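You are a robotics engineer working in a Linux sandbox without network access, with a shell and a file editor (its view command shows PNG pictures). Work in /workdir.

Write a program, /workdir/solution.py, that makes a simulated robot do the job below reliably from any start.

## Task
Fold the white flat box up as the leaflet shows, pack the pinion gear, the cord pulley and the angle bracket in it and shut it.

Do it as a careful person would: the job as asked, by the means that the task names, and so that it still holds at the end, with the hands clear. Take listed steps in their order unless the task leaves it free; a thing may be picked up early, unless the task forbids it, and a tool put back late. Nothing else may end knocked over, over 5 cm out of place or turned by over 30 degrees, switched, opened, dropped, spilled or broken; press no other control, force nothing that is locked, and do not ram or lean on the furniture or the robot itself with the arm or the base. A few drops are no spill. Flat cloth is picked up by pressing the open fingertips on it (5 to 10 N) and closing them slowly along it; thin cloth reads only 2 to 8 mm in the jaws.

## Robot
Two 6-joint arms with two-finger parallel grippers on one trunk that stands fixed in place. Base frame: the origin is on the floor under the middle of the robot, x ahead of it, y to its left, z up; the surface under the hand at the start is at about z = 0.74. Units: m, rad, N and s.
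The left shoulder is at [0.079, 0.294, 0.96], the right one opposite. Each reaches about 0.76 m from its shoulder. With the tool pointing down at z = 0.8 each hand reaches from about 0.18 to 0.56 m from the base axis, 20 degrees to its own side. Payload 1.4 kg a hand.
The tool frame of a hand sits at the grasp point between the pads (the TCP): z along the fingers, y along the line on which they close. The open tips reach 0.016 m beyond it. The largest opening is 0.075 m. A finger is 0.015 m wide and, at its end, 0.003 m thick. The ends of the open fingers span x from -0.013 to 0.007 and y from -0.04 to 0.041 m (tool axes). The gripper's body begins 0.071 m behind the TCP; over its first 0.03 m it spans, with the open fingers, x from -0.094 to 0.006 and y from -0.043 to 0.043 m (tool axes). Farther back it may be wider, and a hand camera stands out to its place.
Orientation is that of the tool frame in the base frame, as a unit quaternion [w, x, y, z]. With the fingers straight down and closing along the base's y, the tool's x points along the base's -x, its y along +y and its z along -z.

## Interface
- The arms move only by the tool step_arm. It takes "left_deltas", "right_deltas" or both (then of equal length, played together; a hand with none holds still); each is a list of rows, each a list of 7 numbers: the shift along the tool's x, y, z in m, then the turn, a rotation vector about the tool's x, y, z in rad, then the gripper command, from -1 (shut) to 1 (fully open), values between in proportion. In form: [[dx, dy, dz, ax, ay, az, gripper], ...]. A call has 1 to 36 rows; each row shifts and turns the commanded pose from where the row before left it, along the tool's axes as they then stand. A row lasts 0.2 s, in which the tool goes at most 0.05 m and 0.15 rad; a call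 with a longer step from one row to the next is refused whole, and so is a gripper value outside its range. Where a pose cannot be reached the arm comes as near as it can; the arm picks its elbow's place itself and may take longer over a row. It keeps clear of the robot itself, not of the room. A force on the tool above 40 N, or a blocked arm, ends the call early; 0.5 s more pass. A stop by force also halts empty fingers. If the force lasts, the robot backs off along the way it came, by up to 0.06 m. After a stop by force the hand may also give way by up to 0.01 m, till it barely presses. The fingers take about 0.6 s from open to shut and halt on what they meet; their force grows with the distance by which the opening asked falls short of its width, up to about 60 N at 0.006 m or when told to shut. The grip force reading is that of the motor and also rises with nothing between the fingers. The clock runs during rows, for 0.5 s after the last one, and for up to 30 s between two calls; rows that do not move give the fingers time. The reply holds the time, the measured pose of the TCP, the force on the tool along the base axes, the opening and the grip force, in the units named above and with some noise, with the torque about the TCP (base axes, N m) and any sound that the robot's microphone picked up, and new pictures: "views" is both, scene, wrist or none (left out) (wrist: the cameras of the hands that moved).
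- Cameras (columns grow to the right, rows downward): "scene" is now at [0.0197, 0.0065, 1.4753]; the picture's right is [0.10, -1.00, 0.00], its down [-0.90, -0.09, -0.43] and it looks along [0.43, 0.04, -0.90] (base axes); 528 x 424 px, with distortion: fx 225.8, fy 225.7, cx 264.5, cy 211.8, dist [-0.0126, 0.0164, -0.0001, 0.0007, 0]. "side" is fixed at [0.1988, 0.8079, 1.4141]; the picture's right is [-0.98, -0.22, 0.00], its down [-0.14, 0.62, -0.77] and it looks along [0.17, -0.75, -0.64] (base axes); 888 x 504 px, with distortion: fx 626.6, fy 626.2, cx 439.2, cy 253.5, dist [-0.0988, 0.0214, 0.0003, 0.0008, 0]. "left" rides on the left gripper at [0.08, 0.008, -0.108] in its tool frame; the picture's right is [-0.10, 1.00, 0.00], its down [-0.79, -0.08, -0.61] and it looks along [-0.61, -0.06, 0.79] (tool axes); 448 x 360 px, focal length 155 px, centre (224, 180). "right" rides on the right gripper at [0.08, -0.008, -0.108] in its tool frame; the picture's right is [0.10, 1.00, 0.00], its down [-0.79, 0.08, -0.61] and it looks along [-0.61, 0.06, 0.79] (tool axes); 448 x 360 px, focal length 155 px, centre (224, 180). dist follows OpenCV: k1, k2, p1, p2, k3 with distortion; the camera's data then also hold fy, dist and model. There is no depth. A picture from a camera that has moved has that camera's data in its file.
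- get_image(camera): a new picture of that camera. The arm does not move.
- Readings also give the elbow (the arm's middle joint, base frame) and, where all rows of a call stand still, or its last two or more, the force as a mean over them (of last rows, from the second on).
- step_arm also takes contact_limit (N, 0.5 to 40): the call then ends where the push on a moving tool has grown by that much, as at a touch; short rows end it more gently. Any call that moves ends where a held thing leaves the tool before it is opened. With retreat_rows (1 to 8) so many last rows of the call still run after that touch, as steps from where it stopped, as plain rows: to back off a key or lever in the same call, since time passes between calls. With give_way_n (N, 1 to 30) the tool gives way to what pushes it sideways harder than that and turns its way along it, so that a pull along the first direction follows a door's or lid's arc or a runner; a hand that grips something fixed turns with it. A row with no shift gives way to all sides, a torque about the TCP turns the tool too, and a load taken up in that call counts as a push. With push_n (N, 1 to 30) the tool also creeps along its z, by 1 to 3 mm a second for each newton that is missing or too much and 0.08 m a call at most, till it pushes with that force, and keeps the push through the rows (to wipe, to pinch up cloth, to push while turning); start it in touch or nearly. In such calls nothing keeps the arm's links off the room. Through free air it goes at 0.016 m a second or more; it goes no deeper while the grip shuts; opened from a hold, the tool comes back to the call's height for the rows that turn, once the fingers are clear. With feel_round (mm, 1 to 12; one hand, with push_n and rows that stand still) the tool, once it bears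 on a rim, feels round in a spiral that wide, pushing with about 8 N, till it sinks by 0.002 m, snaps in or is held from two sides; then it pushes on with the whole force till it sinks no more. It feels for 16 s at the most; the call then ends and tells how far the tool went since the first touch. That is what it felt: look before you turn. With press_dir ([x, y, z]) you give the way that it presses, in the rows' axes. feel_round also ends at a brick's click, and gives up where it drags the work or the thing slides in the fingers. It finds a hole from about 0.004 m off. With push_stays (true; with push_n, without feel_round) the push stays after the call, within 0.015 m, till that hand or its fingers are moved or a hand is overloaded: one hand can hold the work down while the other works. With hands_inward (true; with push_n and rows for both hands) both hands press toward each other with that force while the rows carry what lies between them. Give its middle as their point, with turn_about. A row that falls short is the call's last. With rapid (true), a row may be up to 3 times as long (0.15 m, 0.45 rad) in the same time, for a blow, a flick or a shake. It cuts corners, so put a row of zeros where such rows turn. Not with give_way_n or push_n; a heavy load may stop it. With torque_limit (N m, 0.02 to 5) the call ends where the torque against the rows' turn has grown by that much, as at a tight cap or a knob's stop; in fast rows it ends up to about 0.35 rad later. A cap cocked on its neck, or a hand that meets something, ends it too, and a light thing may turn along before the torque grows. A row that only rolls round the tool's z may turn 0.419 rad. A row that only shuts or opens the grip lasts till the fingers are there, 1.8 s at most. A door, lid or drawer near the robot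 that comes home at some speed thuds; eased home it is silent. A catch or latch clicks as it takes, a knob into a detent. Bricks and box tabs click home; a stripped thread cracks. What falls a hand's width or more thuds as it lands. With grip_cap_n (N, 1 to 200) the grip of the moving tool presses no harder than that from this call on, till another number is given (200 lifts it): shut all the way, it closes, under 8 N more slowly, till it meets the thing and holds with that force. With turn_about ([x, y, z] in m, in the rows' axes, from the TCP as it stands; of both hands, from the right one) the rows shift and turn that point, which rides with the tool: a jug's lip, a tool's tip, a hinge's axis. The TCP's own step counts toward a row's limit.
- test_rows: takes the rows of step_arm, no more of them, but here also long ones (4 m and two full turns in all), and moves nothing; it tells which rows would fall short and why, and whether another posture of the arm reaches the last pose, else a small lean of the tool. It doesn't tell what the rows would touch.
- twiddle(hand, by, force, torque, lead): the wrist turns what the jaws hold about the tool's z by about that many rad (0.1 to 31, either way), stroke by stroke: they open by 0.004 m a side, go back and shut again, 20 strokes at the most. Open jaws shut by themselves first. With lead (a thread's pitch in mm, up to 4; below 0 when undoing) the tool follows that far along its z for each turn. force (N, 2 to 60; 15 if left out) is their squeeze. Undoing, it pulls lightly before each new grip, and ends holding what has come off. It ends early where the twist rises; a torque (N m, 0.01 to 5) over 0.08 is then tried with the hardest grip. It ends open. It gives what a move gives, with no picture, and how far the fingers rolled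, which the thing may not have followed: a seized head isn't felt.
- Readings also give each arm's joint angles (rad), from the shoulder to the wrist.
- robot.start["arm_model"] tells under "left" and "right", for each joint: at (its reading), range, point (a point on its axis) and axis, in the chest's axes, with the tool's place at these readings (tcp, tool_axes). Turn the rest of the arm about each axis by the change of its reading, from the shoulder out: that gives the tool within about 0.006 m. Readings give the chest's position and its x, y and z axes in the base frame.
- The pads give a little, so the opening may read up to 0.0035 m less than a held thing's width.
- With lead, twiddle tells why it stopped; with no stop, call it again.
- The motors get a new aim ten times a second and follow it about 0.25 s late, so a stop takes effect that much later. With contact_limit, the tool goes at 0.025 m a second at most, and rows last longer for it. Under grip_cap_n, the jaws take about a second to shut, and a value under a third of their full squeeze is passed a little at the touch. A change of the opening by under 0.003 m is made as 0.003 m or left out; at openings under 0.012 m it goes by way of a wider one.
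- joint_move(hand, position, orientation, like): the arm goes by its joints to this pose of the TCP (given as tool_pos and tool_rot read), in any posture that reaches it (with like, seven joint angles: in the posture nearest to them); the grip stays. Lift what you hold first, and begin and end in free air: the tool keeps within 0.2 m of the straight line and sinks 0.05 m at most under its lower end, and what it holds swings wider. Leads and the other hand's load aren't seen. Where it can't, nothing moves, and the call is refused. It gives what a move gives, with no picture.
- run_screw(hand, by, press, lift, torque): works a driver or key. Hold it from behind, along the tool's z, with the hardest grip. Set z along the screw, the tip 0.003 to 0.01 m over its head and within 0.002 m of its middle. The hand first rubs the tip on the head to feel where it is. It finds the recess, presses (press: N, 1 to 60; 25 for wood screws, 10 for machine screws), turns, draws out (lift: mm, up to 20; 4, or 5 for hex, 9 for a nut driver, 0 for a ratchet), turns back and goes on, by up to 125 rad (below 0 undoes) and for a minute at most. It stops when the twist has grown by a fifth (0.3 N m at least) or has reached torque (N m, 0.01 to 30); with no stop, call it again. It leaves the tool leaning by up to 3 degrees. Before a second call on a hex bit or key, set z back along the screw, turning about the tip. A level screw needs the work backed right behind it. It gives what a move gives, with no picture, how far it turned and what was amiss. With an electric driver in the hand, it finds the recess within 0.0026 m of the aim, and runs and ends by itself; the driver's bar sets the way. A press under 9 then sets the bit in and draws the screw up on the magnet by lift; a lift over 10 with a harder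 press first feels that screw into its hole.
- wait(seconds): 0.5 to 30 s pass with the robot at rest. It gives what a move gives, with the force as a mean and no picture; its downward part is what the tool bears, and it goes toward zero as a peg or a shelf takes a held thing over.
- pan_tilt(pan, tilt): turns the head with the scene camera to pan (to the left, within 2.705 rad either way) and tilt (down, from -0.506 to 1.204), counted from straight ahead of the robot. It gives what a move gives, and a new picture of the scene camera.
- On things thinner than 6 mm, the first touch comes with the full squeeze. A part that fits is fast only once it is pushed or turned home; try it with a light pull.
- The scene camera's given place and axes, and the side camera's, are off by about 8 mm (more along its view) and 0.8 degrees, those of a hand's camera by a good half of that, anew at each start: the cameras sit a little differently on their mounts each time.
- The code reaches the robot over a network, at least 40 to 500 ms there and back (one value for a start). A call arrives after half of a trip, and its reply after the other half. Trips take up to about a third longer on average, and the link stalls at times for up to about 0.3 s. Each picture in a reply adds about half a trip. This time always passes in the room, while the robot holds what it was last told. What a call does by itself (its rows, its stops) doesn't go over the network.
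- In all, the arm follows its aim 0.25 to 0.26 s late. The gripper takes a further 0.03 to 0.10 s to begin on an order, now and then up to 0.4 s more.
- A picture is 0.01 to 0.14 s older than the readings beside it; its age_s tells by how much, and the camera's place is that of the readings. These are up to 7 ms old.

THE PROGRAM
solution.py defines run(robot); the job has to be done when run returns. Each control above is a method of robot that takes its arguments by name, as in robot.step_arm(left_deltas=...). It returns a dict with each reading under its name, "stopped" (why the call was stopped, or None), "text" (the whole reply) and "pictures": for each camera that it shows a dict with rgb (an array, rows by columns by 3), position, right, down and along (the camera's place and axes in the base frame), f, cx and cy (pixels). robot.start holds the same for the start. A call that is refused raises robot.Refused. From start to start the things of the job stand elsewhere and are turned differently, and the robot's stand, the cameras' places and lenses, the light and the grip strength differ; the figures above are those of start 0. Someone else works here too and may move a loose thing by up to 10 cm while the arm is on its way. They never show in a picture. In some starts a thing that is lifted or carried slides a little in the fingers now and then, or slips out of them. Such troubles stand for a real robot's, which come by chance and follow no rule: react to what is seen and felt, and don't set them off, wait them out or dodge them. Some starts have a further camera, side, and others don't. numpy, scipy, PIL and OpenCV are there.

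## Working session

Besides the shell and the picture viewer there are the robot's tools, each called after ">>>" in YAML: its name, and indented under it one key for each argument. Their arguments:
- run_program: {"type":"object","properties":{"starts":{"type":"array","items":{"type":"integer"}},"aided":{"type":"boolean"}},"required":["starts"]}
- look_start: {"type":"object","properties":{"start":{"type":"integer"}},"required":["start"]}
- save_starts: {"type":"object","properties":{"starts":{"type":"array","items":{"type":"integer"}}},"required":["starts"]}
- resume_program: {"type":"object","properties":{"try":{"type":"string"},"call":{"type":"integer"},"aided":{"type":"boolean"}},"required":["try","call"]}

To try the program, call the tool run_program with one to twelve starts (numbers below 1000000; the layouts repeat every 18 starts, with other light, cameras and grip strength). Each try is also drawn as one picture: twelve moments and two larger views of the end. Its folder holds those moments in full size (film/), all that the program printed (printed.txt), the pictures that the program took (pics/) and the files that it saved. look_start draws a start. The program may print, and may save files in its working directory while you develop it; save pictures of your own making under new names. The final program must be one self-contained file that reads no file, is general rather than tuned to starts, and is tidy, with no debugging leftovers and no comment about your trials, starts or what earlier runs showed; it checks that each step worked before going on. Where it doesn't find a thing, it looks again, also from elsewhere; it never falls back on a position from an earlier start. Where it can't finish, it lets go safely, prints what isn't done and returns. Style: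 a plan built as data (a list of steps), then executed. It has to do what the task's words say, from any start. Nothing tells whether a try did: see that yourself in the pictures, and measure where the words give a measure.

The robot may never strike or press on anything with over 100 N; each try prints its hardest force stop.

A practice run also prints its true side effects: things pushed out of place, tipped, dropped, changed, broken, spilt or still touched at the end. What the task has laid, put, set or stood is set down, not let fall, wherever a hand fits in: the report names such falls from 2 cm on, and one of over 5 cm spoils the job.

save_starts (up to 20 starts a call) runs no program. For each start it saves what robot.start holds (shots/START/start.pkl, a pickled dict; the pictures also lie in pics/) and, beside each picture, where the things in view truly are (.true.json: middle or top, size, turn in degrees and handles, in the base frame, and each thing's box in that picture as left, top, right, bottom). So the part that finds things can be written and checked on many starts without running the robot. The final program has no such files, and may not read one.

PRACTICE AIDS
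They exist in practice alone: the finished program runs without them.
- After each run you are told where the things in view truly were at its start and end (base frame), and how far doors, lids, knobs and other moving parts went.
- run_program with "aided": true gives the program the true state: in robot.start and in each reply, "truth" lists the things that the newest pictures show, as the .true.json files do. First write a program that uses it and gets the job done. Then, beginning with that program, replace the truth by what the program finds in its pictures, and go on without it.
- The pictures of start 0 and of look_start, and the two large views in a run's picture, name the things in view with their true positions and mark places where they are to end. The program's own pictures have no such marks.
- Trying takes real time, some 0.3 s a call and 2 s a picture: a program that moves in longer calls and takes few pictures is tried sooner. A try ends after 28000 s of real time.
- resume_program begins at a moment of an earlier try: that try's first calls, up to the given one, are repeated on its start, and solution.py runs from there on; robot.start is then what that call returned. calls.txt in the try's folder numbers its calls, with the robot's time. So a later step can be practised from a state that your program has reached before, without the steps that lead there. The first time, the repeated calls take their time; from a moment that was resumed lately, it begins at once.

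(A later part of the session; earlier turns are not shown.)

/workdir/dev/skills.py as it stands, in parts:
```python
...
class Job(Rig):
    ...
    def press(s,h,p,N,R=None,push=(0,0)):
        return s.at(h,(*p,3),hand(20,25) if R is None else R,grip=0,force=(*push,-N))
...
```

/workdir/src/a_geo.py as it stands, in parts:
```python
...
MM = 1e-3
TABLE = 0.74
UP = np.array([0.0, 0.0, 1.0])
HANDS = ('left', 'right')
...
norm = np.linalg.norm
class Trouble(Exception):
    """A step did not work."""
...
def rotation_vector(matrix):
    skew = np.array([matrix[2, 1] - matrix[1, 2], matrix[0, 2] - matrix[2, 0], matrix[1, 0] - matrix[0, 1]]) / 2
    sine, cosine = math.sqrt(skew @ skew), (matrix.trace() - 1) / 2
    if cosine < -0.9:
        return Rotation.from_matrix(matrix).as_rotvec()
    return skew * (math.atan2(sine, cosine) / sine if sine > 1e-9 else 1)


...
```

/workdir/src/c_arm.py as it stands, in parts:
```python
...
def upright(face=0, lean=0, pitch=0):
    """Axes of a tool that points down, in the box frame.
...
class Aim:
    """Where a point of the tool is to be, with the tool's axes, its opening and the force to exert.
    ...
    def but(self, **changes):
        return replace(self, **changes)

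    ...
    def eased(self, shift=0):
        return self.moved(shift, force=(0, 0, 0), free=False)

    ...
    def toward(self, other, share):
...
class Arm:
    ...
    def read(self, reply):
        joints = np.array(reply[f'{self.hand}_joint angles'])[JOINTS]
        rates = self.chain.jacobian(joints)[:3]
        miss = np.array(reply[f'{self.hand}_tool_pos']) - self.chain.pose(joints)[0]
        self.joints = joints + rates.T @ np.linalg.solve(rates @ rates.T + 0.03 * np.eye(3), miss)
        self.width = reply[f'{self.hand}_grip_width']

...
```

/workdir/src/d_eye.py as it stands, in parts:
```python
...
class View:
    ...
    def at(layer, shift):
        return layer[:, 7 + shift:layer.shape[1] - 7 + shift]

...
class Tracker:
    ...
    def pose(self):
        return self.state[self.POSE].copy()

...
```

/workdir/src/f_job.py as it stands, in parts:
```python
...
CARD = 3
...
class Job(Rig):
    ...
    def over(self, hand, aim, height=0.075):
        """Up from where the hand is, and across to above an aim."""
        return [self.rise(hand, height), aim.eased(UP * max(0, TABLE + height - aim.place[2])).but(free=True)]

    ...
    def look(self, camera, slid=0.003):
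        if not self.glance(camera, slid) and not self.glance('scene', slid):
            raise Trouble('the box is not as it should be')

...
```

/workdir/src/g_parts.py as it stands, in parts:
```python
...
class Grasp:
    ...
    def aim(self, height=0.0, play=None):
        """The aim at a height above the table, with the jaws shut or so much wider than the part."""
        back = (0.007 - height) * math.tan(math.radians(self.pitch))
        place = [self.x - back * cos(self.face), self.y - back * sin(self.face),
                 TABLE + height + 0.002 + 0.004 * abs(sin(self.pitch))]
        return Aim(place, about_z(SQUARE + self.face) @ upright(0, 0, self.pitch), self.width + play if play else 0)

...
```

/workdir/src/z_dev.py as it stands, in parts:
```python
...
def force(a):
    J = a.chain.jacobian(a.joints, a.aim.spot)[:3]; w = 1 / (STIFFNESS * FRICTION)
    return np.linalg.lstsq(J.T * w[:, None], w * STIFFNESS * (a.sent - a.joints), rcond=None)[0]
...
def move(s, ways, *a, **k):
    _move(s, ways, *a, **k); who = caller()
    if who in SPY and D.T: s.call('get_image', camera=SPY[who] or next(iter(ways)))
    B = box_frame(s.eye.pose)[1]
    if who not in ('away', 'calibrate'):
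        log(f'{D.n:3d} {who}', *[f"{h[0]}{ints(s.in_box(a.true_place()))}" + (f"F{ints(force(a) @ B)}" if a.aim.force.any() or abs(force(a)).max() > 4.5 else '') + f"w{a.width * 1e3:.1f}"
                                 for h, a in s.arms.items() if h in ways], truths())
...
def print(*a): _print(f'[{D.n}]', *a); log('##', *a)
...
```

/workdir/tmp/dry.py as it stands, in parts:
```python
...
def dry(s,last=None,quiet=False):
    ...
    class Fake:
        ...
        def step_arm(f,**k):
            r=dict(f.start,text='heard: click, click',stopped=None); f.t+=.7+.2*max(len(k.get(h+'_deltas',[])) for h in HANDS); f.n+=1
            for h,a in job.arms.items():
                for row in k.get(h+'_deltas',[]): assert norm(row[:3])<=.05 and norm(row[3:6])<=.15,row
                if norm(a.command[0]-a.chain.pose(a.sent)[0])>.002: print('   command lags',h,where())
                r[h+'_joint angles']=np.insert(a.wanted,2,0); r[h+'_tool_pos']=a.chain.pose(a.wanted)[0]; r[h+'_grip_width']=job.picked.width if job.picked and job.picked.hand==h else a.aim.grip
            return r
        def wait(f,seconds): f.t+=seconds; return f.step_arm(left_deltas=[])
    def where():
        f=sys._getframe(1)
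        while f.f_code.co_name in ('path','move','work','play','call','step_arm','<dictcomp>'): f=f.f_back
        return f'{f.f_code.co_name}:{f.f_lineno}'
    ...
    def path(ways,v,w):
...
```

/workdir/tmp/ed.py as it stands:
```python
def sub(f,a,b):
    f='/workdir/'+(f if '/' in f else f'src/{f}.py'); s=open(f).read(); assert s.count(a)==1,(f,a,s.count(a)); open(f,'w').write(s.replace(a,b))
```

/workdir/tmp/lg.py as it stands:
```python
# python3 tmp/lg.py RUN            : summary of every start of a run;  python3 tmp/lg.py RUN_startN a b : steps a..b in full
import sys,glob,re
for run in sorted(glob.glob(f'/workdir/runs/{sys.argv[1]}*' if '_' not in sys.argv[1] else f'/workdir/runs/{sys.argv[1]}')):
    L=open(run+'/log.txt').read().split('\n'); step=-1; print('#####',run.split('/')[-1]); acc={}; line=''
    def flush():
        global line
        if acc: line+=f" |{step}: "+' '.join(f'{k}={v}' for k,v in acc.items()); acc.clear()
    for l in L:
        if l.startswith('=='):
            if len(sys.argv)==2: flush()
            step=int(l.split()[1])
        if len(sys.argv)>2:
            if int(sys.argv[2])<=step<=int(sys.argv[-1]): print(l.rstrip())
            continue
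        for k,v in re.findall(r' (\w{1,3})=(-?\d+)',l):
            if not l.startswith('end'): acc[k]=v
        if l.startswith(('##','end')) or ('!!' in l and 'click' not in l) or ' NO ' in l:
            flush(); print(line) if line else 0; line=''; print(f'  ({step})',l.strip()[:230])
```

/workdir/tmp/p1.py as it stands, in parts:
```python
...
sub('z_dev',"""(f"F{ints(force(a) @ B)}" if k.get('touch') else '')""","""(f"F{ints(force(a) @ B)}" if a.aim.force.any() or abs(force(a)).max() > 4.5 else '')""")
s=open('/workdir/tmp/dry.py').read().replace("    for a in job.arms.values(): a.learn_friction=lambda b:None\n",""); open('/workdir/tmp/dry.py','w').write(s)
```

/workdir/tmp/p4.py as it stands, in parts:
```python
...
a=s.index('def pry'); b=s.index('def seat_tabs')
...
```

```bash
cd /workdir; cp -r src tmp/src_073; cat tmp/ed.py; cat tmp/geo.py | head -40; cat tmp/refit.py; cat > tmp/lagchk.py <<'E'
import sys,re
src=open('/workdir/tmp/dry.py').read().replace("            return r\n        def wait","""            for h,a in job.arms.items():
                l=a.sent-a.wanted
                if k.get(h+'_deltas') and (abs(l).max()>.15 or norm(a.command[0]-a.chain.pose(a.wanted)[0])>.04): print(where(),h,np.round(l,2),round(norm(a.command[0]-a.chain.pose(a.wanted)[0])*1e3),round(norm(rotation_vector(a.command[1]@a.chain.pose(a.wanted)[1].T)),2))
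            return r
        def wait""")
exec(src)
E
python3 tmp/lagchk.py 0 | grep '\['
```

```text
def sub(f,a,b):
    f='/workdir/'+(f if '/' in f else f'src/{f}.py'); s=open(f).read(); assert s.count(a)==1,(f,a,s.count(a)); open(f,'w').write(s.replace(a,b))
# hand shape as points, for clearance checks in the dry run
import numpy as np
from scipy.spatial import cKDTree
def _box(lo,hi,n=5): return np.stack(np.meshgrid(*[np.linspace(a,b,max(2,int((b-a)/12)+1)) for a,b in zip(lo,hi)]),-1).reshape(-1,3)
def hand_pts(g):
    P=[]
    for z in np.arange(16.5,-72,-6):
        x0=np.interp(-z,[-16.5,6,26,45,71],[-4,-24,-45,-90,-94]); t=np.interp(-z,[-16.5,8,45,71],[2.5,7,24,24])
        for x in np.linspace(x0,5,max(2,int((5-x0)/10))):
            for y in (0,t): P+=[(x,min(g/2+y,max(43,g/2+3)),z),(x,-min(g/2+y,max(43,g/2+3)),z)]
    return np.vstack([P,_box((-94,-46,-101),(6,46,-71)),_box((-76,-32,-215),(-12,32,-101)),_box((72,-19,-128),(98,19,-102)),_box((0,-8,-135),(72,8,-120))])*1e-3
def world(p,R,g): return hand_pts(g*1e3)@R.T+p
def gap(A,B): return cKDTree(A).query(B)[0].min()
def plat(A): return np.hypot(np.maximum(A[:,0]-.16,0),np.maximum(np.maximum(A[:,2]-.855,.8-A[:,2]),0)).min()
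# python3 tmp/refit.py RUN N...  : refits saved looks with the present src, draws prior (blue) and fit (green found / red missed)
import sys,glob,json,pickle,os
exec(''.join(open(f).read() for f in sorted(glob.glob('/workdir/src/[a-j]_*.py'))))
np.set_printoptions(precision=1,suppress=True,linewidth=200)
_src=open('/workdir/src/z_dev.py').read()
class D: pass
exec(_src[_src.index('def thawed'):_src.index('_follow =')])
_cache={}
def load(run,n):
    run=run if os.path.isdir(run) else glob.glob(f'/workdir/runs/{run}*')[0]; d=pickle.load(open(f'{run}/{n:03d}.look','rb')); job=thawed(None,d); cam=d['cam']
    if run not in _cache:
        looks=sorted(glob.glob(f'{run}/*.look')); _cache[run]={}
        for c in ('scene',*HANDS): _cache[run][c]=[(f,json.load(open(f))) for f in sorted(glob.glob(f'{run}/pics/*_{c}.json'))]
    c=[(norm(np.array(j['position'])-d['picture']['position'])+abs(j.get('age_s',0)-d['picture'].get('age_s',0)),abs(int(os.path.basename(f)[:3])-n*1.2),f) for f,j in _cache[run][cam]]
    f=min(c)[2]; pic=dict(d['picture'],rgb=cv2.imread(f[:-4]+'png')[:,:,::-1].copy())
    return job,d,pic,View(pic['rgb'],job.eye.camera(cam,pic)[0],job)
def miss(job,d):
    b=d['T'].get('white flat box'); return (job.eye.pose-[*b['centre'][:2],b['yaw']])*[1e3,1e3,1] if b else job.eye.pose*[1e3,1e3,1]
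if __name__=='__main__':
    ims=[]; K=2
    for n in map(int,sys.argv[2:]):
        job,d,pic,view=load(sys.argv[1],n); eye=job.eye; im=cv2.resize(pic['rgb'],None,fx=K,fy=K,interpolation=cv2.INTER_CUBIC); m0=miss(job,d)
        for p in view.camera.project(visible_edges(eye.shape(),view.camera,view)[0]): cv2.circle(im,tuple(np.int32(p*K)),1,(0,0,255),-1)
        sd=np.sqrt(np.diag(eye.doubt))[eye.POSE]*[1e3,1e3,1]
        ok=eye.follow(d['cam'],view,pic,needed=0); pts,_,dirs,_,border,_,_,_=visible_edges(eye.shape(),view.camera,view); px=view.camera.project(pts)
        off=edge_offsets(view,px+eye.state[-1]*border[:,None]*dirs,dirs,border,np.full(len(px),1.5))
        for p,o,b in zip(px,off,border): cv2.circle(im,tuple(np.int32(p*K)),2 if b else 1,(0,200,0) if np.isfinite(o) else (255,0,0),-1)
        print(n,d['cam'],'wood %.2f'%view.wood,'sd',sd,m0,'->',miss(job,d),np.round(eye.agreement),{h:(round(eye.angle(h)),round(eye.spread(h)),round(d['T'][h]['now']) if h in d['T'] else None) for h in HINGES if h in d['T'] and abs(eye.angle(h)-d['T'][h]['now'])>4})
        ims.append(cv2.resize(im,(896,720)))
    while len(ims)>1 and len(ims)%2: ims.append(ims[0]*0)
    cv2.imwrite('/workdir/tmp/a.png',(ims[0] if len(ims)==1 else np.vstack([np.hstack(ims[i:i+2]) for i in range(0,len(ims),2)]))[:,:,::-1])
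drag:1235 right [ 0.    0.05  0.03  0.03  0.04 -0.  ] 49 0.13
bite:1523 right [ 0.    0.09  0.05 -0.03  0.13  0.  ] 56 0.17
bite:1526 right [ 0.    0.09  0.03 -0.02  0.12  0.  ] 49 0.16
bite:1527 right [ 0.    0.09  0.02 -0.23 -0.04  0.06] 67 0.16
hold:1301 left [ 0.    0.11  0.06  0.01  0.25 -0.05] 90 0.29
stand_side:1557 left [ 0.01  0.1   0.05 -0.01  0.22 -0.04] 82 0.25
stand_side:1560 left [ 0.    0.11  0.06  0.02  0.25 -0.05] 91 0.29
bite:1523 left [ 0.    0.09  0.05 -0.03  0.13  0.  ] 56 0.17
bite:1526 left [ 0.    0.09  0.03 -0.02  0.12  0.  ] 49 0.16
bite:1527 left [ 0.    0.09  0.02 -0.23 -0.04  0.06] 67 0.16
hold:1301 right [ 0.    0.11  0.06  0.01  0.25 -0.05] 90 0.29
stand_side:1557 right [ 0.01  0.1   0.05 -0.01  0.22 -0.04] 82 0.25
stand_side:1560 right [ 0.    0.11  0.06  0.02  0.25 -0.05] 91 0.29
hold:1301 left [ 0.    0.07  0.04 -0.03  0.12 -0.02] 59 0.14
hold:1301 right [ 0.    0.07  0.04 -0.03  0.12 -0.02] 59 0.14
hold:1301 left [-0.    0.15  0.09  0.18  0.26 -0.06] 157 0.47
sweep:1630 left [-0.    0.15  0.08  0.17  0.25 -0.06] 154 0.46
sweep:1630 left [-0.    0.15  0.08  0.16  0.24 -0.06] 151 0.45
sweep:1630 left [-0.    0.15  0.08  0.16  0.24 -0.06] 151 0.45
crease_top:1681 left [-0.    0.15  0.09  0.18  0.26 -0.06] 158 0.47
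hold:1301 left [-0.    0.11  0.06  0.06  0.22 -0.06] 100 0.31
sweep:1630 left [ 0.    0.11  0.05  0.05  0.19 -0.05] 89 0.27
sweep:1630 left [ 0.01  0.1   0.05  0.04  0.18 -0.05] 85 0.25
roll_front:1753 left [-0.    0.11  0.06  0.08  0.22 -0.06] 101 0.32
roll_front:1753 left [-0.    0.11  0.06  0.08  0.22 -0.06] 101 0.32
roll_front:1753 left [-0.    0.11  0.06  0.08  0.22 -0.06] 101 0.32
roll_front:1753 left [-0.    0.11  0.06  0.08  0.22 -0.06] 101 0.32
roll_front:1757 right [-0.    0.08  0.04 -0.08  0.03 -0.01] 44 0.06
swing:1963 right [ 0.03  0.01 -0.02 -0.1  -0.1   0.02] 43 0.16
both:1996 left [ 0.02  0.1   0.04  0.02  0.16 -0.01] 69 0.22
both:1996 left [ 0.01  0.1   0.04  0.02  0.14 -0.01] 65 0.2
shut_lid:2015 left [ 0.01  0.11  0.04  0.01  0.15 -0.01] 74 0.23
```

```bash
cd /workdir; for s in 0 2 3 8 12 13; do python3 tmp/lg.py 073_start$s 11 11 | grep -v 'take_side\|carry\|get_under' | cut -c1-160; done
```

```text
##### 073_start0
== 11 crease the front wall's top (call 158, 345 s)
160   see r ok 78/91 d[2 3 0] e[-10 5 1]
165   see r ok 79/90 d[-3 -2 0] e[-14 3 1]
168   see l ok 73/78 d[0 -3 0] e[-14 0 1]
174 hold l[3 -72 76]w0.0
   !! 175 ['stopped in row 11 (left hand): the arm was blocked; the commanded pose is now the measured one']
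## Could not crease the front wall's top: an arm was stopped in row 11 (left hand): the arm was blocked; the commanded pose is now the measured one
178 let_go l[-8 -39 35]w74.9 r[-54 -150 47]w74.9 box[379 -17]-1 rs=77
180   see s ok 85/86 d[1 18 -1] e[-11 1 0] wt~3/6(1)
183   see l ok 72/73 d[-3 -1 0] e[-14 0 0]
189 hold l[3 -73 75]w0.0
190 hold l[-5 -72 4]F[1 0 -23]w0.0 box[377 -12]-2 iw=8 wt=9 fw=0 bw=-0
      dz l -0.8
191   see r ok 51/59 d[-1 1 0] e[-12 1 1]
192 crease_top r[-49 -130 2]w21.8
193 sweep l[-5 -78 3]F[1 0 -23]w0.0 r[-49 -121 19]F[-1 3 4]w11.9 iw=13 wt=31
194 sweep l[-5 -78 3]F[1 -1 -23]w0.0 r[-50 -103 30]F[0 5 2]w11.9 iw=10 wt=77
195 sweep l[-5 -78 3]F[1 -1 -23]w0.0 r[-50 -95 31]F[0 8 -5]w12.9 iw=8 wt=93
   !! 197 ['stopped in row 4 (right hand): the held thing left the tool; the commanded pose is now the measured one']
200 crease_top l[-8 -78 4]F[2 0 -24]w0.0 r[-48 -131 63]F[0 -3 5]w28.1 box[379 -1]-3 iw=1 wt=54
201 crease_top l[3 -40 50]w0.0 box[381 -2]-2 rfe=84
202   see r ok 97/100 d[3 10 -1] e[-13 1 0] wt~51/2(54) rfe~90/3(84)
##### 073_start2
== 11 crease the front wall's top (call 163, 399 s)
165   see r ok 85/91 d[3 -1 0] e[-10 -3 0]
170   see r ok 72/82 d[0 3 0] e[-11 0 0]
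173   see l ok 83/86 d[0 -3 0] e[-12 -3 0]
179 hold l[3 -71 77]w0.0
180 hold l[-5 -68 3]F[1 0 -24]w0.0 box[378 -22]-1 iw=8 wt=10 fw=-0
      dz l 0.3
181   see r ok 62/73 d[-2 1 -1] e[-10 -1 1]
182 crease_top r[-47 -128 3]w22.2
183 sweep l[-3 -75 4]F[1 -1 -24]w0.0 r[-48 -120 19]F[-1 2 4]w12.3 iw=13 wt=28
184 sweep l[-3 -75 3]F[1 -2 -24]w0.0 r[-49 -103 28]F[0 4 3]w12.1 iw=11 wt=74
185 sweep l[-3 -75 4]F[1 -2 -24]w0.0 r[-49 -98 29]F[0 9 -6]w13.2 iw=8 wt=85
   !! 187 ['stopped in row 5 (right hand): the held thing left the tool; the commanded pose is now the measured one']
190 crease_top l[-5 -77 4]F[1 -1 -25]w0.0 r[-49 -133 65]w28.4 box[379 -15]-2 iw=2 wt=49 rs=82
191 crease_top l[5 -39 52]w0.0 rfe=87
192   see r ok 81/89 d[2 4 -2] e[-11 -3 0] wt~50/2(49)
##### 073_start3
== 11 crease the front wall's top (call 145, 325 s)
147   see r ok 84/88 d[1 0 0] e[0 -4 -1]
152   see r ok 81/98 d[-1 2 0] e[-2 -2 -1]
155   see l ok 74/79 d[0 -3 -1] e[-2 -5 -1]
161 hold l[4 -72 76]w0.0
162 hold l[-2 -67 1]F[0 -1 -24]w0.0 box[366 -22]1 wt=9 iw=8
      dz l 1.6
163   see r ok 64/81 d[-3 1 0] e[-1 -2 -1]
164 crease_top r[-47 -131 2]w21.8 fw=-0
165 sweep l[1 -75 4]F[1 -2 -25]w0.0 r[-48 -121 21]F[-1 4 3]w12.1 fw=4 wt=27 iw=13
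166 sweep l[1 -75 5]F[1 -2 -24]w0.0 r[-47 -104 31]F[0 5 2]w12.1 wt=72 iw=11
167 sweep l[1 -75 4]F[0 -2 -24]w0.0 r[-48 -99 28]F[0 9 -5]w12.6 fw=-0 wt=84 iw=9
   !! 169 ['stopped in row 4 (right hand): the held thing left the tool; the commanded pose is now the measured one']
172 crease_top l[-2 -77 3]F[1 -2 -25]w0.0 r[-48 -133 63]w27.5 box[369 -11]0 wt=49 iw=2
173 crease_top l[5 -39 52]w0.0 rfe=86
174   see r ok 91/100 d[3 3 -1] e[-1 -9 -1] wt~51/2(49)
##### 073_start8
== 11 crease the front wall's top (call 144, 357 s)
146   see r ok 83/88 d[1 2 0] e[-8 3 1]
151   see r ok 58/64 d[-2 2 0] e[-8 4 1]
154   see l ok 70/76 d[0 -3 0] e[-8 1 1]
160 hold l[3 -75 76]w0.0
161 hold l[-8 -72 0]F[1 1 -23]w0.0 box[371 -27]-2 iw=7 wt=9 bw=-0
      dz l 2.9
162   see r ok 66/77 d[-5 2 -1] e[-8 3 1]
163 crease_top r[-43 -131 2]w21.4
164 sweep l[0 -80 5]F[1 0 -23]w0.0 r[-44 -122 21]F[-2 5 1]w13.0 iw=13 wt=30
165 sweep l[0 -80 7]F[1 -1 -23]w0.0 r[-44 -103 32]F[-1 6 0]w13.0 iw=11 wt=74
166 sweep l[0 -80 6]F[1 -1 -23]w0.0 r[-44 -91 31]F[0 6 -3]w12.7 wt=96
168 crease_top l[0 -80 6]F[1 0 -23]w0.0 r[-49 -134 65]w27.6 iw=1 wt=56
169 crease_top l[6 -43 53]w0.0 rfe=87
170   see r ok 110/115 d[2 0 0] e[-7 4 1] wt~55/2(56)
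##### 073_start12
== 11 crease the front wall's top (call 153, 344 s)
155   see r ok 69/81 d[4 1 0] e[1 -3 0]
160   see r ok 62/69 d[-2 1 0] e[-3 -2 0]
163   see l ok 69/79 d[0 -4 0] e[-3 -5 -1] rfe~89/1(79)
169 hold l[3 -75 78]w0.0
170 hold l[-7 -70 3]F[1 1 -23]w0.0 box[366 -22]-1 wt=10 iw=8
      dz l 0.2
171   see r ok 59/67 d[-3 -1 0] e[-1 -6 0] rfe~89/2(79)
172 crease_top r[-47 -129 2]w21.8
173 sweep l[-4 -74 2]F[1 0 -23]w0.0 r[-48 -119 18]F[-1 2 4]w12.9 wt=28 iw=13
174 sweep l[-4 -74 2]F[1 0 -23]w0.0 r[-48 -105 28]F[0 6 1]w12.9 wt=67 iw=11
175 sweep l[-4 -74 2]F[1 0 -23]w0.0 r[-48 -93 30]F[0 7 -4]w13.3 wt=92 iw=8
   !! 177 ['stopped in row 4 (right hand): the held thing left the tool; the commanded pose is now the measured one']
180 crease_top l[-6 -75 5]F[1 1 -24]w0.0 r[-47 -131 64]w27.7 rs=84 wt=53 iw=1
181 crease_top l[6 -37 53]w0.0 box[368 -21]-1
182   see r ok 83/91 d[1 1 -1] e[-2 -5 0] wt~53/2(53) rs~89/2(83) rfe~89/2(79)
##### 073_start13
== 11 crease the front wall's top (call 168, 366 s)
170   see r ok 88/90 d[2 -1 1] e[0 -8 -2]
175   see r ok 57/65 d[-3 2 0] e[-3 -6 -1]
178   see l ok 87/90 d[1 -3 -1] e[-2 -9 -1]
184 hold l[5 -74 74]w0.0
185 hold l[-4 -67 0]F[1 0 -23]w0.0 box[368 -17]1 iw=8 wt=10
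      dz l 2.6
186   see r ok 64/73 d[0 -1 0] e[0 -9 -1]
187 crease_top r[-48 -131 3]w22.3
188 sweep l[-3 -73 4]F[1 -1 -24]w0.0 r[-50 -122 20]F[-1 5 2]w12.4 iw=13 wt=26 fw=3
189 sweep l[-4 -73 4]F[1 -1 -24]w0.0 r[-50 -105 29]F[0 5 1]w12.4 iw=11 wt=72 fw=0
190 sweep l[-3 -73 4]F[1 -1 -24]w0.0 r[-51 -95 30]F[0 8 -5]w13.3 iw=8 wt=91
   !! 192 ['stopped in row 4 (right hand): the held thing left the tool; the commanded pose is now the measured one']
195 crease_top l[-5 -75 5]F[1 -1 -25]w0.0 r[-48 -132 64]w27.5 box[370 -6]0 iw=1 wt=53 rs=83
196 crease_top l[2 -38 55]w0.0
197   see r ok 115/120 d[3 9 -1] e[0 -10 -2] wt~58/4(53)
```

```bash
cd /workdir; cat > tmp/p1.py <<'E'
import sys; sys.path.insert(0,'/workdir/tmp')
from ed import sub
# ---- arms
sub('c_arm','''    @property
    def tcp(self):''','''    def landing(self, height=0.008):
        """The aims that bring the tool down here slowly from a height, and only then press."""
        hover, soft = self.eased(height * UP), self.but(force=self.force * min(1, 2 / norm(self.force)))
        return [hover, None, *(hover.toward(soft, share) for share in np.linspace(0, 1, int(height / 0.004) + 2)[1:]), self]

    @property
    def tcp(self):''')
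sub('c_arm','''        for _ in range(6):
            rows = self.path''','''        for _ in range(5):
            rows = self.path''')
sub('c_arm','''        """Sends rows; returns what is left of the ways if card slipping from the jaws ends them early."""''',
'''        """Sends rows; returns what is left of the ways if they end early for a harmless reason.

        That is card slipping from the jaws, or a jolt where a hand was meant to press; it then presses less.
        """''')
sub('c_arm','''                if 'left the tool' not in reply['text']:
                    raise Trouble(f"an arm was {reply['stopped']}")
                return {hand: [aim] + ways.get(hand, [])[index:] for hand, aim in aims.items()
                        if hand in ways or aim.force.any()}
''','''                left = {hand: [aim] + ways.get(hand, [])[index:] for hand, aim in aims.items()
                        if hand in ways or aim.force.any()}
                if 'left the tool' not in reply['text']:
                    hand = 'left' if '(left hand)' in reply['text'] else 'right'
                    if not aims[hand].force.any() or norm(self.arms[hand].aim.tcp - aims[hand].tcp) > 0.018:
                        raise Trouble(f"an arm was {reply['stopped']}")
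                    left[hand] = [aim and aim.but(force=0.9 * aim.force) for aim in left[hand]]
                return left
''')
# ---- landings
sub('f_job','''    job.move({hand: [aim(hand, 0, 10), aim(hand, 0).but(force=-7 * UP)] for hand in HANDS})''',
'''    job.move({hand: aim(hand, 0).but(force=-7 * UP).landing() for hand in HANDS})''')
sub('f_job','''    def aim(hand, share, height=CARD):''','''    def aim(hand, share):''')
sub('f_job','''Aim([x, y, TABLE + height * MM], outward''','''Aim([x, y, TABLE + CARD * MM], outward''')
sub('f_job','''    def aim(height, force=(0, 0, 0)):
        return job.at((*place, CARD + height), axes, 0, force, side=side)

    job.move({hand: job.over(hand, aim(0))})
    if look:
        job.look(hand, 0.008)
    job.move({hand: [aim(8), aim(0, -push * UP)]})
''','''    def aim():
        return job.at((*place, CARD), axes, 0, -push * UP, side=side)

    job.move({hand: job.over(hand, aim())})
    if look:
        job.look(hand, 0.008)
    job.move({hand: aim().landing()})
''')
sub('g_parts','''    job.move({hand: [grasp.aim(floor + 0.012), grasp.aim(floor).but(force=-3 * UP)]}, speed=0.015)''',
'''    job.move({hand: grasp.aim(floor).but(force=-3 * UP).landing(0.012)}, speed=0.015)''')
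sub('h_tray','''    job.move({hand: [aim(lean, wide, wide, 0, 9), aim(lean, wide, wide, 20)]})''','''    job.move({hand: aim(lean, wide, wide, 20).landing()})''')
sub('h_tray','''[aim(u, 47), aim(u, 41, 22), None, aim(u, 41), aim(u, 90)]''','''aim(u, 41, 22).landing() + [None, aim(u, 41), aim(u, 90)]''')
sub('h_tray','''(3, -73), upright(-90, -42), 23,''','''(3, -74), upright(-90, -38), 22,''')
sub('h_tray','''        job.move({'right': [aim(lean, last), aim(lean, grip)]}, rest=2)
    clear =''','''        job.move({'right': [aim(lean, last), aim(lean, grip)]}, rest=2)
        if job.clicks >= 2:
            break
    clear =''')
sub('h_tray','''[aim(24, grip, 0), aim(24, grip + 16, 0), None]''','''[aim(lean, grip, 0), aim(lean, grip + 16, 0), None]''')
E
python3 tmp/p1.py; grep -n "click" runs/073_start*/log.txt | cut -c1-100; grep -h -A5 "roll_front.*w8\.\|roll_front.*w9\.\|roll_front.*w10\." runs/073_start*/log.txt | cut -c1-140
```

```text
runs/073_start0/log.txt:230:   !! 234 ['heard: click, click']
runs/073_start12/log.txt:212:   !! 213 ['heard: click, click']
runs/073_start13/log.txt:222:   !! 222 ['heard: click, click']
runs/073_start2/log.txt:218:   !! 224 ['heard: click, click']
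runs/073_start3/log.txt:201:   !! 205 ['heard: click, click']
runs/073_start8/log.txt:195:   !! 196 ['heard: click, click', 'stopped in row 3 (right hand): the fo
225 roll_front r[-4 -58 4]w8.6 iw=110
226 roll_front l[-8 128 51]w0.0 
227 pry r[-2 -62 38]F[-1 -3 -16]w12.2 box[380 -2]-1 iw=111 wt=69
228 pry r[-1 -63 40]F[-1 -3 -16]w16.8 iw=109 wt=71
229 pry r[-1 -64 43]F[-1 -2 -15]w20.8 box[381 -5]-2
230 pry r[-7 -93 80]w72.3 box[377 14]-3 iw=104 wt=74
--
204 roll_front r[-4 -60 4]w8.6 wt=70 iw=110
205 roll_front l[-10 129 51]w0.0 
206 pry r[-4 -61 37]F[0 -3 -16]w12.1 box[369 -23]-1 fw=91 wt=74 iw=106
207 pry r[-3 -63 40]F[0 -3 -15]w16.8 
208 pry r[-4 -64 43]F[0 -3 -15]w21.1 box[370 -26]-1
209 pry r[-4 -94 78]w71.8 box[368 -11]-2 wt=77 iw=102
--
220 roll_front r[-7 -61 15]w8.8 iw=110 wt=70 ls=88 rs=88
221 roll_front l[-10 126 48]w0.0 box[370 -8]0 t1 wt=72
   !! 222 ['heard: click, click']
222 pry r[-7 -63 37]F[0 -3 -15]w11.2 box[370 -10]0 iw=101 wt=80
223 pry r[-7 -64 37]F[0 -3 -13]w14.8 
   !! 224 ['stopped in row 3 (right hand): the force on the tool passed its limit at 40 N (the readings are from after the stop); the comman
--
221 roll_front r[-7 -60 14]w9.5 ls=88 iw=108 wt=70 rs=88
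222 roll_front l[-10 125 51]w0.0 wt=72
223 pry r[-7 -63 36]F[-1 -3 -14]w11.2 box[380 -17]-2 iw=102 wt=79
   !! 224 ['heard: click, click']
224 pry r[-7 -63 36]F[0 -3 -13]w15.0 
225 pry r[-6 -64 35]F[-1 -2 -12]w20.5 
--
196 roll_front r[-4 -63 4]w8.6 box[371 -12]0 wt=71 iw=109
197 roll_front l[-10 124 50]w0.0 
198 pry r[-5 -64 37]F[0 -3 -15]w11.9 box[371 -14]0 fw=91 wt=75 iw=106
199 pry r[-4 -67 40]F[0 -3 -14]w16.7 
200 pry r[-4 -67 43]F[0 -2 -15]w21.4 box[372 -17]0
201 pry r[-5 -96 77]w71.8 box[368 2]0 wt=77 iw=102
--
193 roll_front r[-5 -62 11]w8.7 rs=88 iw=110 wt=70 ls=88 fw=90
194 roll_front l[-9 124 51]w0.0 
195 pry r[-6 -63 37]F[0 -3 -14]w11.5 iw=103 wt=78
   !! 196 ['heard: click, click', 'stopped in row 3 (right hand): the force on the tool passed its limit at 40 N (the readings are from afte
## Could not roll the front over the ears: an arm was stopped in row 3 (right hand): the force on the tool passed its limit at 40 N (the rea
199 let_go l[-8 147 87]w75.0 r[-5 -49 51]w75.0 box[372 -25]-3 iw=100
```

```bash
cd /workdir; for s in 0 3 12 2 13; do python3 tmp/lg.py 073_start$s 13 14 | grep -v 'pry\|see \|stand_front' | cut -c1-150; done; python3 tmp/lg.py 071_start17 13 13 | cut -c1-150 | tail -12;  python3 tmp/lg.py 070 13 13 | cut -c1-150 | grep -v 'see \|sweep'
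```

```text
##### 073_start0
== 13 roll the front over the ears (call 211, 447 s)
214 sweep l[-12 35 3]F[1 -1 -19]w0.0 r[-2 -76 28]F[0 5 1]w64.4 fw=60
215 sweep l[-12 35 3]F[1 -2 -19]w0.0 r[-3 -61 32]F[0 6 -1]w64.4 lfe=92 wt=52 fw=91 rfe=100
216 roll_front r[-6 -62 26]F[0 3 1]w38.3 rfe=98
217 roll_front l[-12 37 4]F[0 0 -22]w0.0 r[-7 -63 29]F[0 3 -8]w35.3 lfe=98 iw=9 wt=59 rfe=103 rs=79
218 roll_front l[-12 37 3]F[0 0 -22]w0.0 r[-7 -62 26]F[0 0 -14]w32.7 iw=23 wt=72 rfe=104 rs=85
219 roll_front l[-12 37 3]F[0 0 -22]w0.0 r[-7 -64 16]F[0 -2 -9]w30.0 lfe=94 iw=35 ls=91 wt=98 rfe=94 rs=91
220 roll_front l[-12 37 3]F[0 0 -22]w0.0 r[-6 -63 15]F[0 -1 -6]w34.3 lfe=92 iw=43 wt=97 rfe=92
   !! 221 ['stopped in row 5 (right hand): the held thing left the tool; the commanded pose is now the measured one']
   !! 222 ['stopped (right hand): the held thing left the tool; the commanded pose is now the measured one']
224 roll_front r[-5 -67 4]F[0 -1 -10]w20.5 box[378 2]-2 lfe=89 iw=103 ls=88 wt=71 rfe=89 rs=88
225 roll_front r[-4 -58 4]w8.6 iw=110
226 roll_front l[-8 128 51]w0.0
== 14 press the tabs into their slots (call 231, 488 s)
232 seat_tabs r[-1 -59 80]w0.0
   !! 234 ['heard: click, click']
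234 seat_tabs r[1 -58 89]w0.0 iw=90 wt=89
##### 073_start3
== 13 roll the front over the ears (call 183, 398 s)
186 sweep l[-14 35 4]F[0 -3 -22]w0.0 r[-8 -78 28]F[0 4 3]w64.6 fw=60
187 sweep l[-14 35 4]F[0 -3 -22]w0.0 r[-9 -62 31]F[0 6 -1]w64.4 rfe=92 lfe=92 fw=91
188 roll_front r[-5 -63 27]F[0 3 1]w37.8 lfe=90
189 roll_front l[-13 35 4]F[0 -1 -24]w0.0 r[-6 -63 22]F[0 1 -5]w34.9 rfe=94 wt=78 iw=6
190 roll_front l[-13 35 4]F[0 -1 -24]w0.0 r[-6 -66 18]F[-1 -1 -10]w32.6 rs=90 rfe=92 ls=90 wt=98 iw=14
191 roll_front l[-13 35 4]F[0 -1 -24]w0.0 r[-6 -63 18]F[0 -2 -9]w29.5 iw=29
192 roll_front l[-13 35 4]F[0 -1 -24]w0.0 r[-5 -63 17]F[0 -1 -7]w25.2 rfe=90 iw=44
193 roll_front r[-4 -65 15]F[0 0 -19]w20.5 iw=54
194 roll_front r[-5 -59 16]w16.0 rs=88 ls=88 fw=89 wt=84 iw=78
195 roll_front r[-5 -64 3]F[0 -1 -14]w22.7 wt=92 iw=67
196 roll_front r[-4 -63 4]w8.6 box[371 -12]0 wt=71 iw=109
197 roll_front l[-10 124 50]w0.0
== 14 press the tabs into their slots (call 202, 440 s)
203 seat_tabs r[-3 -59 79]w0.0
   !! 205 ['heard: click, click']
205 seat_tabs r[-1 -59 89]w0.0 fw=89 wt=88 iw=90
##### 073_start12
== 13 roll the front over the ears (call 191, 420 s)
194 sweep l[-14 37 4]F[0 -2 -22]w0.0 r[-11 -78 30]F[1 5 2]w64.7 rfe=83 fw=58
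195 sweep l[-15 37 4]F[0 -3 -21]w0.0 r[-12 -61 34]F[1 5 0]w64.7 rfe=93 fw=89
196 roll_front r[-8 -61 29]F[0 3 1]w38.6
197 roll_front l[-14 37 4]F[0 0 -23]w0.0 r[-7 -62 22]F[-1 0 -4]w35.9 rs=87 rfe=96 lfe=90 wt=80 iw=5
198 roll_front l[-14 37 4]F[0 0 -23]w0.0 r[-7 -65 19]F[-1 -1 -10]w33.1 rs=91 rfe=92 ls=90 wt=98 iw=12
199 roll_front l[-14 37 4]F[0 0 -23]w0.0 r[-7 -62 19]F[0 -1 -9]w27.7 iw=31
200 roll_front l[-14 37 4]F[0 0 -23]w0.0 r[-7 -61 19]F[0 -1 -7]w25.0 iw=43
201 roll_front r[-5 -63 13]F[0 -1 -18]w21.1 rfe=90 iw=56
202 roll_front r[-5 -57 15]w16.0 rs=88 ls=88 wt=81 iw=83
203 roll_front r[-5 -61 3]F[0 -1 -15]w22.2 wt=90 iw=70
204 roll_front r[-4 -60 4]w8.6 wt=70 iw=110
205 roll_front l[-10 129 51]w0.0
== 14 press the tabs into their slots (call 210, 464 s)
211 seat_tabs r[-1 -59 80]w0.0
   !! 213 ['heard: click, click']
213 seat_tabs r[0 -60 91]w0.0 fw=89 wt=89 iw=90
##### 073_start2
== 13 roll the front over the ears (call 201, 482 s)
204 sweep l[-14 36 4]F[0 -2 -21]w0.0 r[-8 -77 28]F[0 4 2]w64.2 fw=60
205 sweep l[-14 36 4]F[0 -3 -21]w0.0 r[-8 -62 31]F[1 6 -1]w64.2 rfe=96 lfe=92 fw=91
206 roll_front r[-8 -63 27]F[0 4 1]w38.3 rfe=94
207 roll_front l[-14 36 4]F[0 0 -22]w0.0 r[-8 -63 22]F[0 1 -4]w35.2 ls=87 rfe=101 iw=6 lfe=95 wt=78 rs=86
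208 roll_front l[-14 36 4]F[0 0 -22]w0.0 r[-7 -66 18]F[-1 -1 -10]w32.6 ls=91 rfe=97 iw=12 lfe=94 wt=98 rs=92
209 roll_front l[-14 36 4]F[0 0 -22]w0.0 r[-7 -64 19]F[0 -1 -10]w29.7 rfe=95 iw=27
   !! 210 ['stopped in row 4 (right hand): the held thing left the tool; the commanded pose is now the measured one']
213 roll_front l[-13 34 4]F[0 -2 -23]w0.0 r[-6 -64 19]F[1 -1 -4]w24.2 rfe=91 iw=42 lfe=90
   !! 214 ['stopped in row 4 (right hand): the held thing left the tool; the commanded pose is now the measured one']
   !! 217 ['stopped in row 3 (right hand): the held thing left the tool; the commanded pose is now the measured one']
220 roll_front r[-7 -63 12]F[0 -1 -17]w21.6 rfe=90 iw=55
221 roll_front r[-7 -60 14]w9.5 ls=88 iw=108 wt=70 rs=88
222 roll_front l[-10 125 51]w0.0 wt=72
   !! 224 ['heard: click, click']
== 14 press the tabs into their slots (call 227, 540 s)
228 seat_tabs r[-1 -59 79]w0.0
230 seat_tabs r[-1 -60 90]w0.0 iw=92 wt=86
##### 073_start13
== 13 roll the front over the ears (call 206, 442 s)
209 sweep l[-12 37 4]F[0 -2 -22]w0.0 r[-11 -77 28]F[1 4 3]w64.8 fw=59
210 sweep l[-12 37 4]F[0 -3 -22]w0.0 r[-11 -61 31]F[1 5 -1]w64.8 lfe=91 fw=91 rfe=95
211 roll_front r[-6 -62 27]F[0 3 1]w38.4 lfe=90
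212 roll_front l[-12 37 4]F[0 -1 -23]w0.0 r[-7 -63 22]F[0 0 -4]w35.4 lfe=92 iw=5 wt=80 rfe=98 rs=87
213 roll_front l[-12 37 4]F[0 -1 -23]w0.0 r[-7 -67 19]F[-1 0 -10]w33.0 lfe=90 iw=12 wt=98 ls=90 rfe=93 rs=90
214 roll_front l[-12 37 4]F[0 -1 -23]w0.0 r[-7 -63 19]F[0 -1 -10]w29.9 iw=29
215 roll_front l[-12 37 4]F[0 -1 -23]w0.0 r[-7 -63 17]F[0 -1 -6]w23.5 iw=47 rfe=92
   !! 216 ['stopped in row 4 (right hand): the held thing left the tool; the commanded pose is now the measured one']
219 roll_front r[-8 -64 14]F[1 0 -17]w20.7 iw=56 rfe=90
220 roll_front r[-7 -61 15]w8.8 iw=110 wt=70 ls=88 rs=88
221 roll_front l[-10 126 48]w0.0 box[370 -8]0 t1 wt=72
   !! 222 ['heard: click, click']
   !! 224 ['stopped in row 3 (right hand): the force on the tool passed its limit at 40 N (the readings are from after the stop); the commanded pose i
## Could not roll the front over the ears: an arm was stopped in row 3 (right hand): the force on the tool passed its limit at 40 N (the readings are 
227 let_go l[-10 151 85]w74.6 r[-4 -48 53]w74.6 box[369 -4]0 iw=99
== 14 press the tabs into their slots (call 229, 484 s)
230 seat_tabs r[-1 -58 78]w0.0
232 seat_tabs r[0 -58 89]w0.0 iw=90 wt=88 fw=89
214 roll_front l[-11 39 5]F[0 -1 -23]w0.0 r[-4 -64 22]F[0 -1 -11]w30.2 iw=25 lfe=90
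216 roll_front l[-11 39 5]F[0 -1 -23]w0.0 r[-4 -62 20]F[0 0 -9]w25.3 iw=41
   !! 217 ['stopped in row 4 (right hand): the held thing left the tool; the commanded pose is now the measured one']
221 roll_front r[-4 -62 9]F[0 -1 -14]w21.7 iw=59
223 roll_front r[-3 -60 11]w8.8 rs=88 wt=70 fw=90 iw=110 ls=88
225 roll_front l[-10 128 50]w0.0 wt=72 iw=108
   !! 226 ['heard: click, click']
227 pry r[-4 -63 38]F[0 -3 -16]w11.7 box[367 -24]1 wt=79 iw=101
229 pry r[-2 -62 34]F[0 -3 -12]w16.3
231 pry r[-2 -63 37]F[0 -2 -12]w20.5
233 pry r[-4 -94 84]w72.4 box[366 -21]0
234   see r ok 126/136 d[-1 1 0] e[1 -6 -1]
##### 070_start17
== 13 roll the front over the ears (call 202, 440 s)
203 stand_front r[-8 -134 35]w64.2
208 roll_front r[-6 -62 27]F[1 3 1]w36.9
210 roll_front l[-12 36 4]F[0 0 -23]w0.0 r[-6 -63 23]F[0 1 -5]w36.9 wt=75 iw=5
212 roll_front l[-12 36 4]F[0 0 -23]w0.0 r[-6 -66 19]F[-1 0 -11]w31.5 rs=90 wt=98 fw=89 iw=13 ls=90
214 roll_front l[-12 36 4]F[0 0 -23]w0.0 r[-5 -65 24]F[0 -1 -13]w28.6 iw=21
216 roll_front l[-12 36 4]F[0 0 -23]w0.0 r[-5 -63 21]F[0 -1 -10]w25.9 rfe=91 iw=36
218 roll_front r[-4 -64 19]F[0 -1 -5]w18.1 iw=55
220 roll_front r[-4 -59 20]F[1 -1 -5]w16.2 rfe=90 wt=92 iw=65
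## Could not roll the front over the ears: the right hand does not have the rolled front
221 let_go l[-10 60 39]w15.9 r[-5 -65 65]w32.0 rfe=88 rs=85 wt=57 fw=52 iw=35 lfe=88 ls=87
224 hold l[-8 31 76]w0.0
226 hold l[-12 36 4]F[0 -1 -22]w0.0
      dz l -1.3
227 stand_front r[-7 -126 56]w64.0
232 roll_front r[-7 -65 26]F[1 4 0]w37.5 rfe=89 fw=87
234 roll_front l[-12 36 4]F[0 -2 -23]w0.0 r[-6 -71 19]F[0 1 -4]w36.6 wt=71 fw=75 iw=41
236 roll_front l[-12 36 4]F[0 -2 -23]w0.0 r[-6 -71 19]F[0 0 -11]w31.2 rs=89 fw=79 iw=56 ls=89
238 roll_front l[-12 36 4]F[0 -2 -23]w0.0 r[-6 -69 14]F[-1 -2 -6]w28.3 wt=79 fw=86 iw=66
240 roll_front l[-12 36 4]F[0 -2 -23]w0.0 r[-5 -66 7]F[0 -1 -3]w25.9 wt=89 fw=88
242 roll_front r[-4 -66 7]F[0 -1 0]w18.8 wt=82 iw=82
244 roll_front r[-5 -66 8]F[1 -1 1]w8.6 rs=88 wt=71 fw=90 iw=109 ls=88
246 roll_front l[-9 121 52]w0.0 box[367 -21]1
247 pry r[-4 -70 37]F[-1 0 -12]w13.4 box[368 -27]1 rfe=91 wt=69 lfe=91
248 pry r[-3 -70 40]F[0 0 -12]w18.7 iw=107
249 pry r[-3 -70 43]F[0 0 -13]w23.0
250 pry r[-4 -70 89]w25.9 box[366 -27]1 t10 rfe=89 fw=87 iw=82 lfe=89
```

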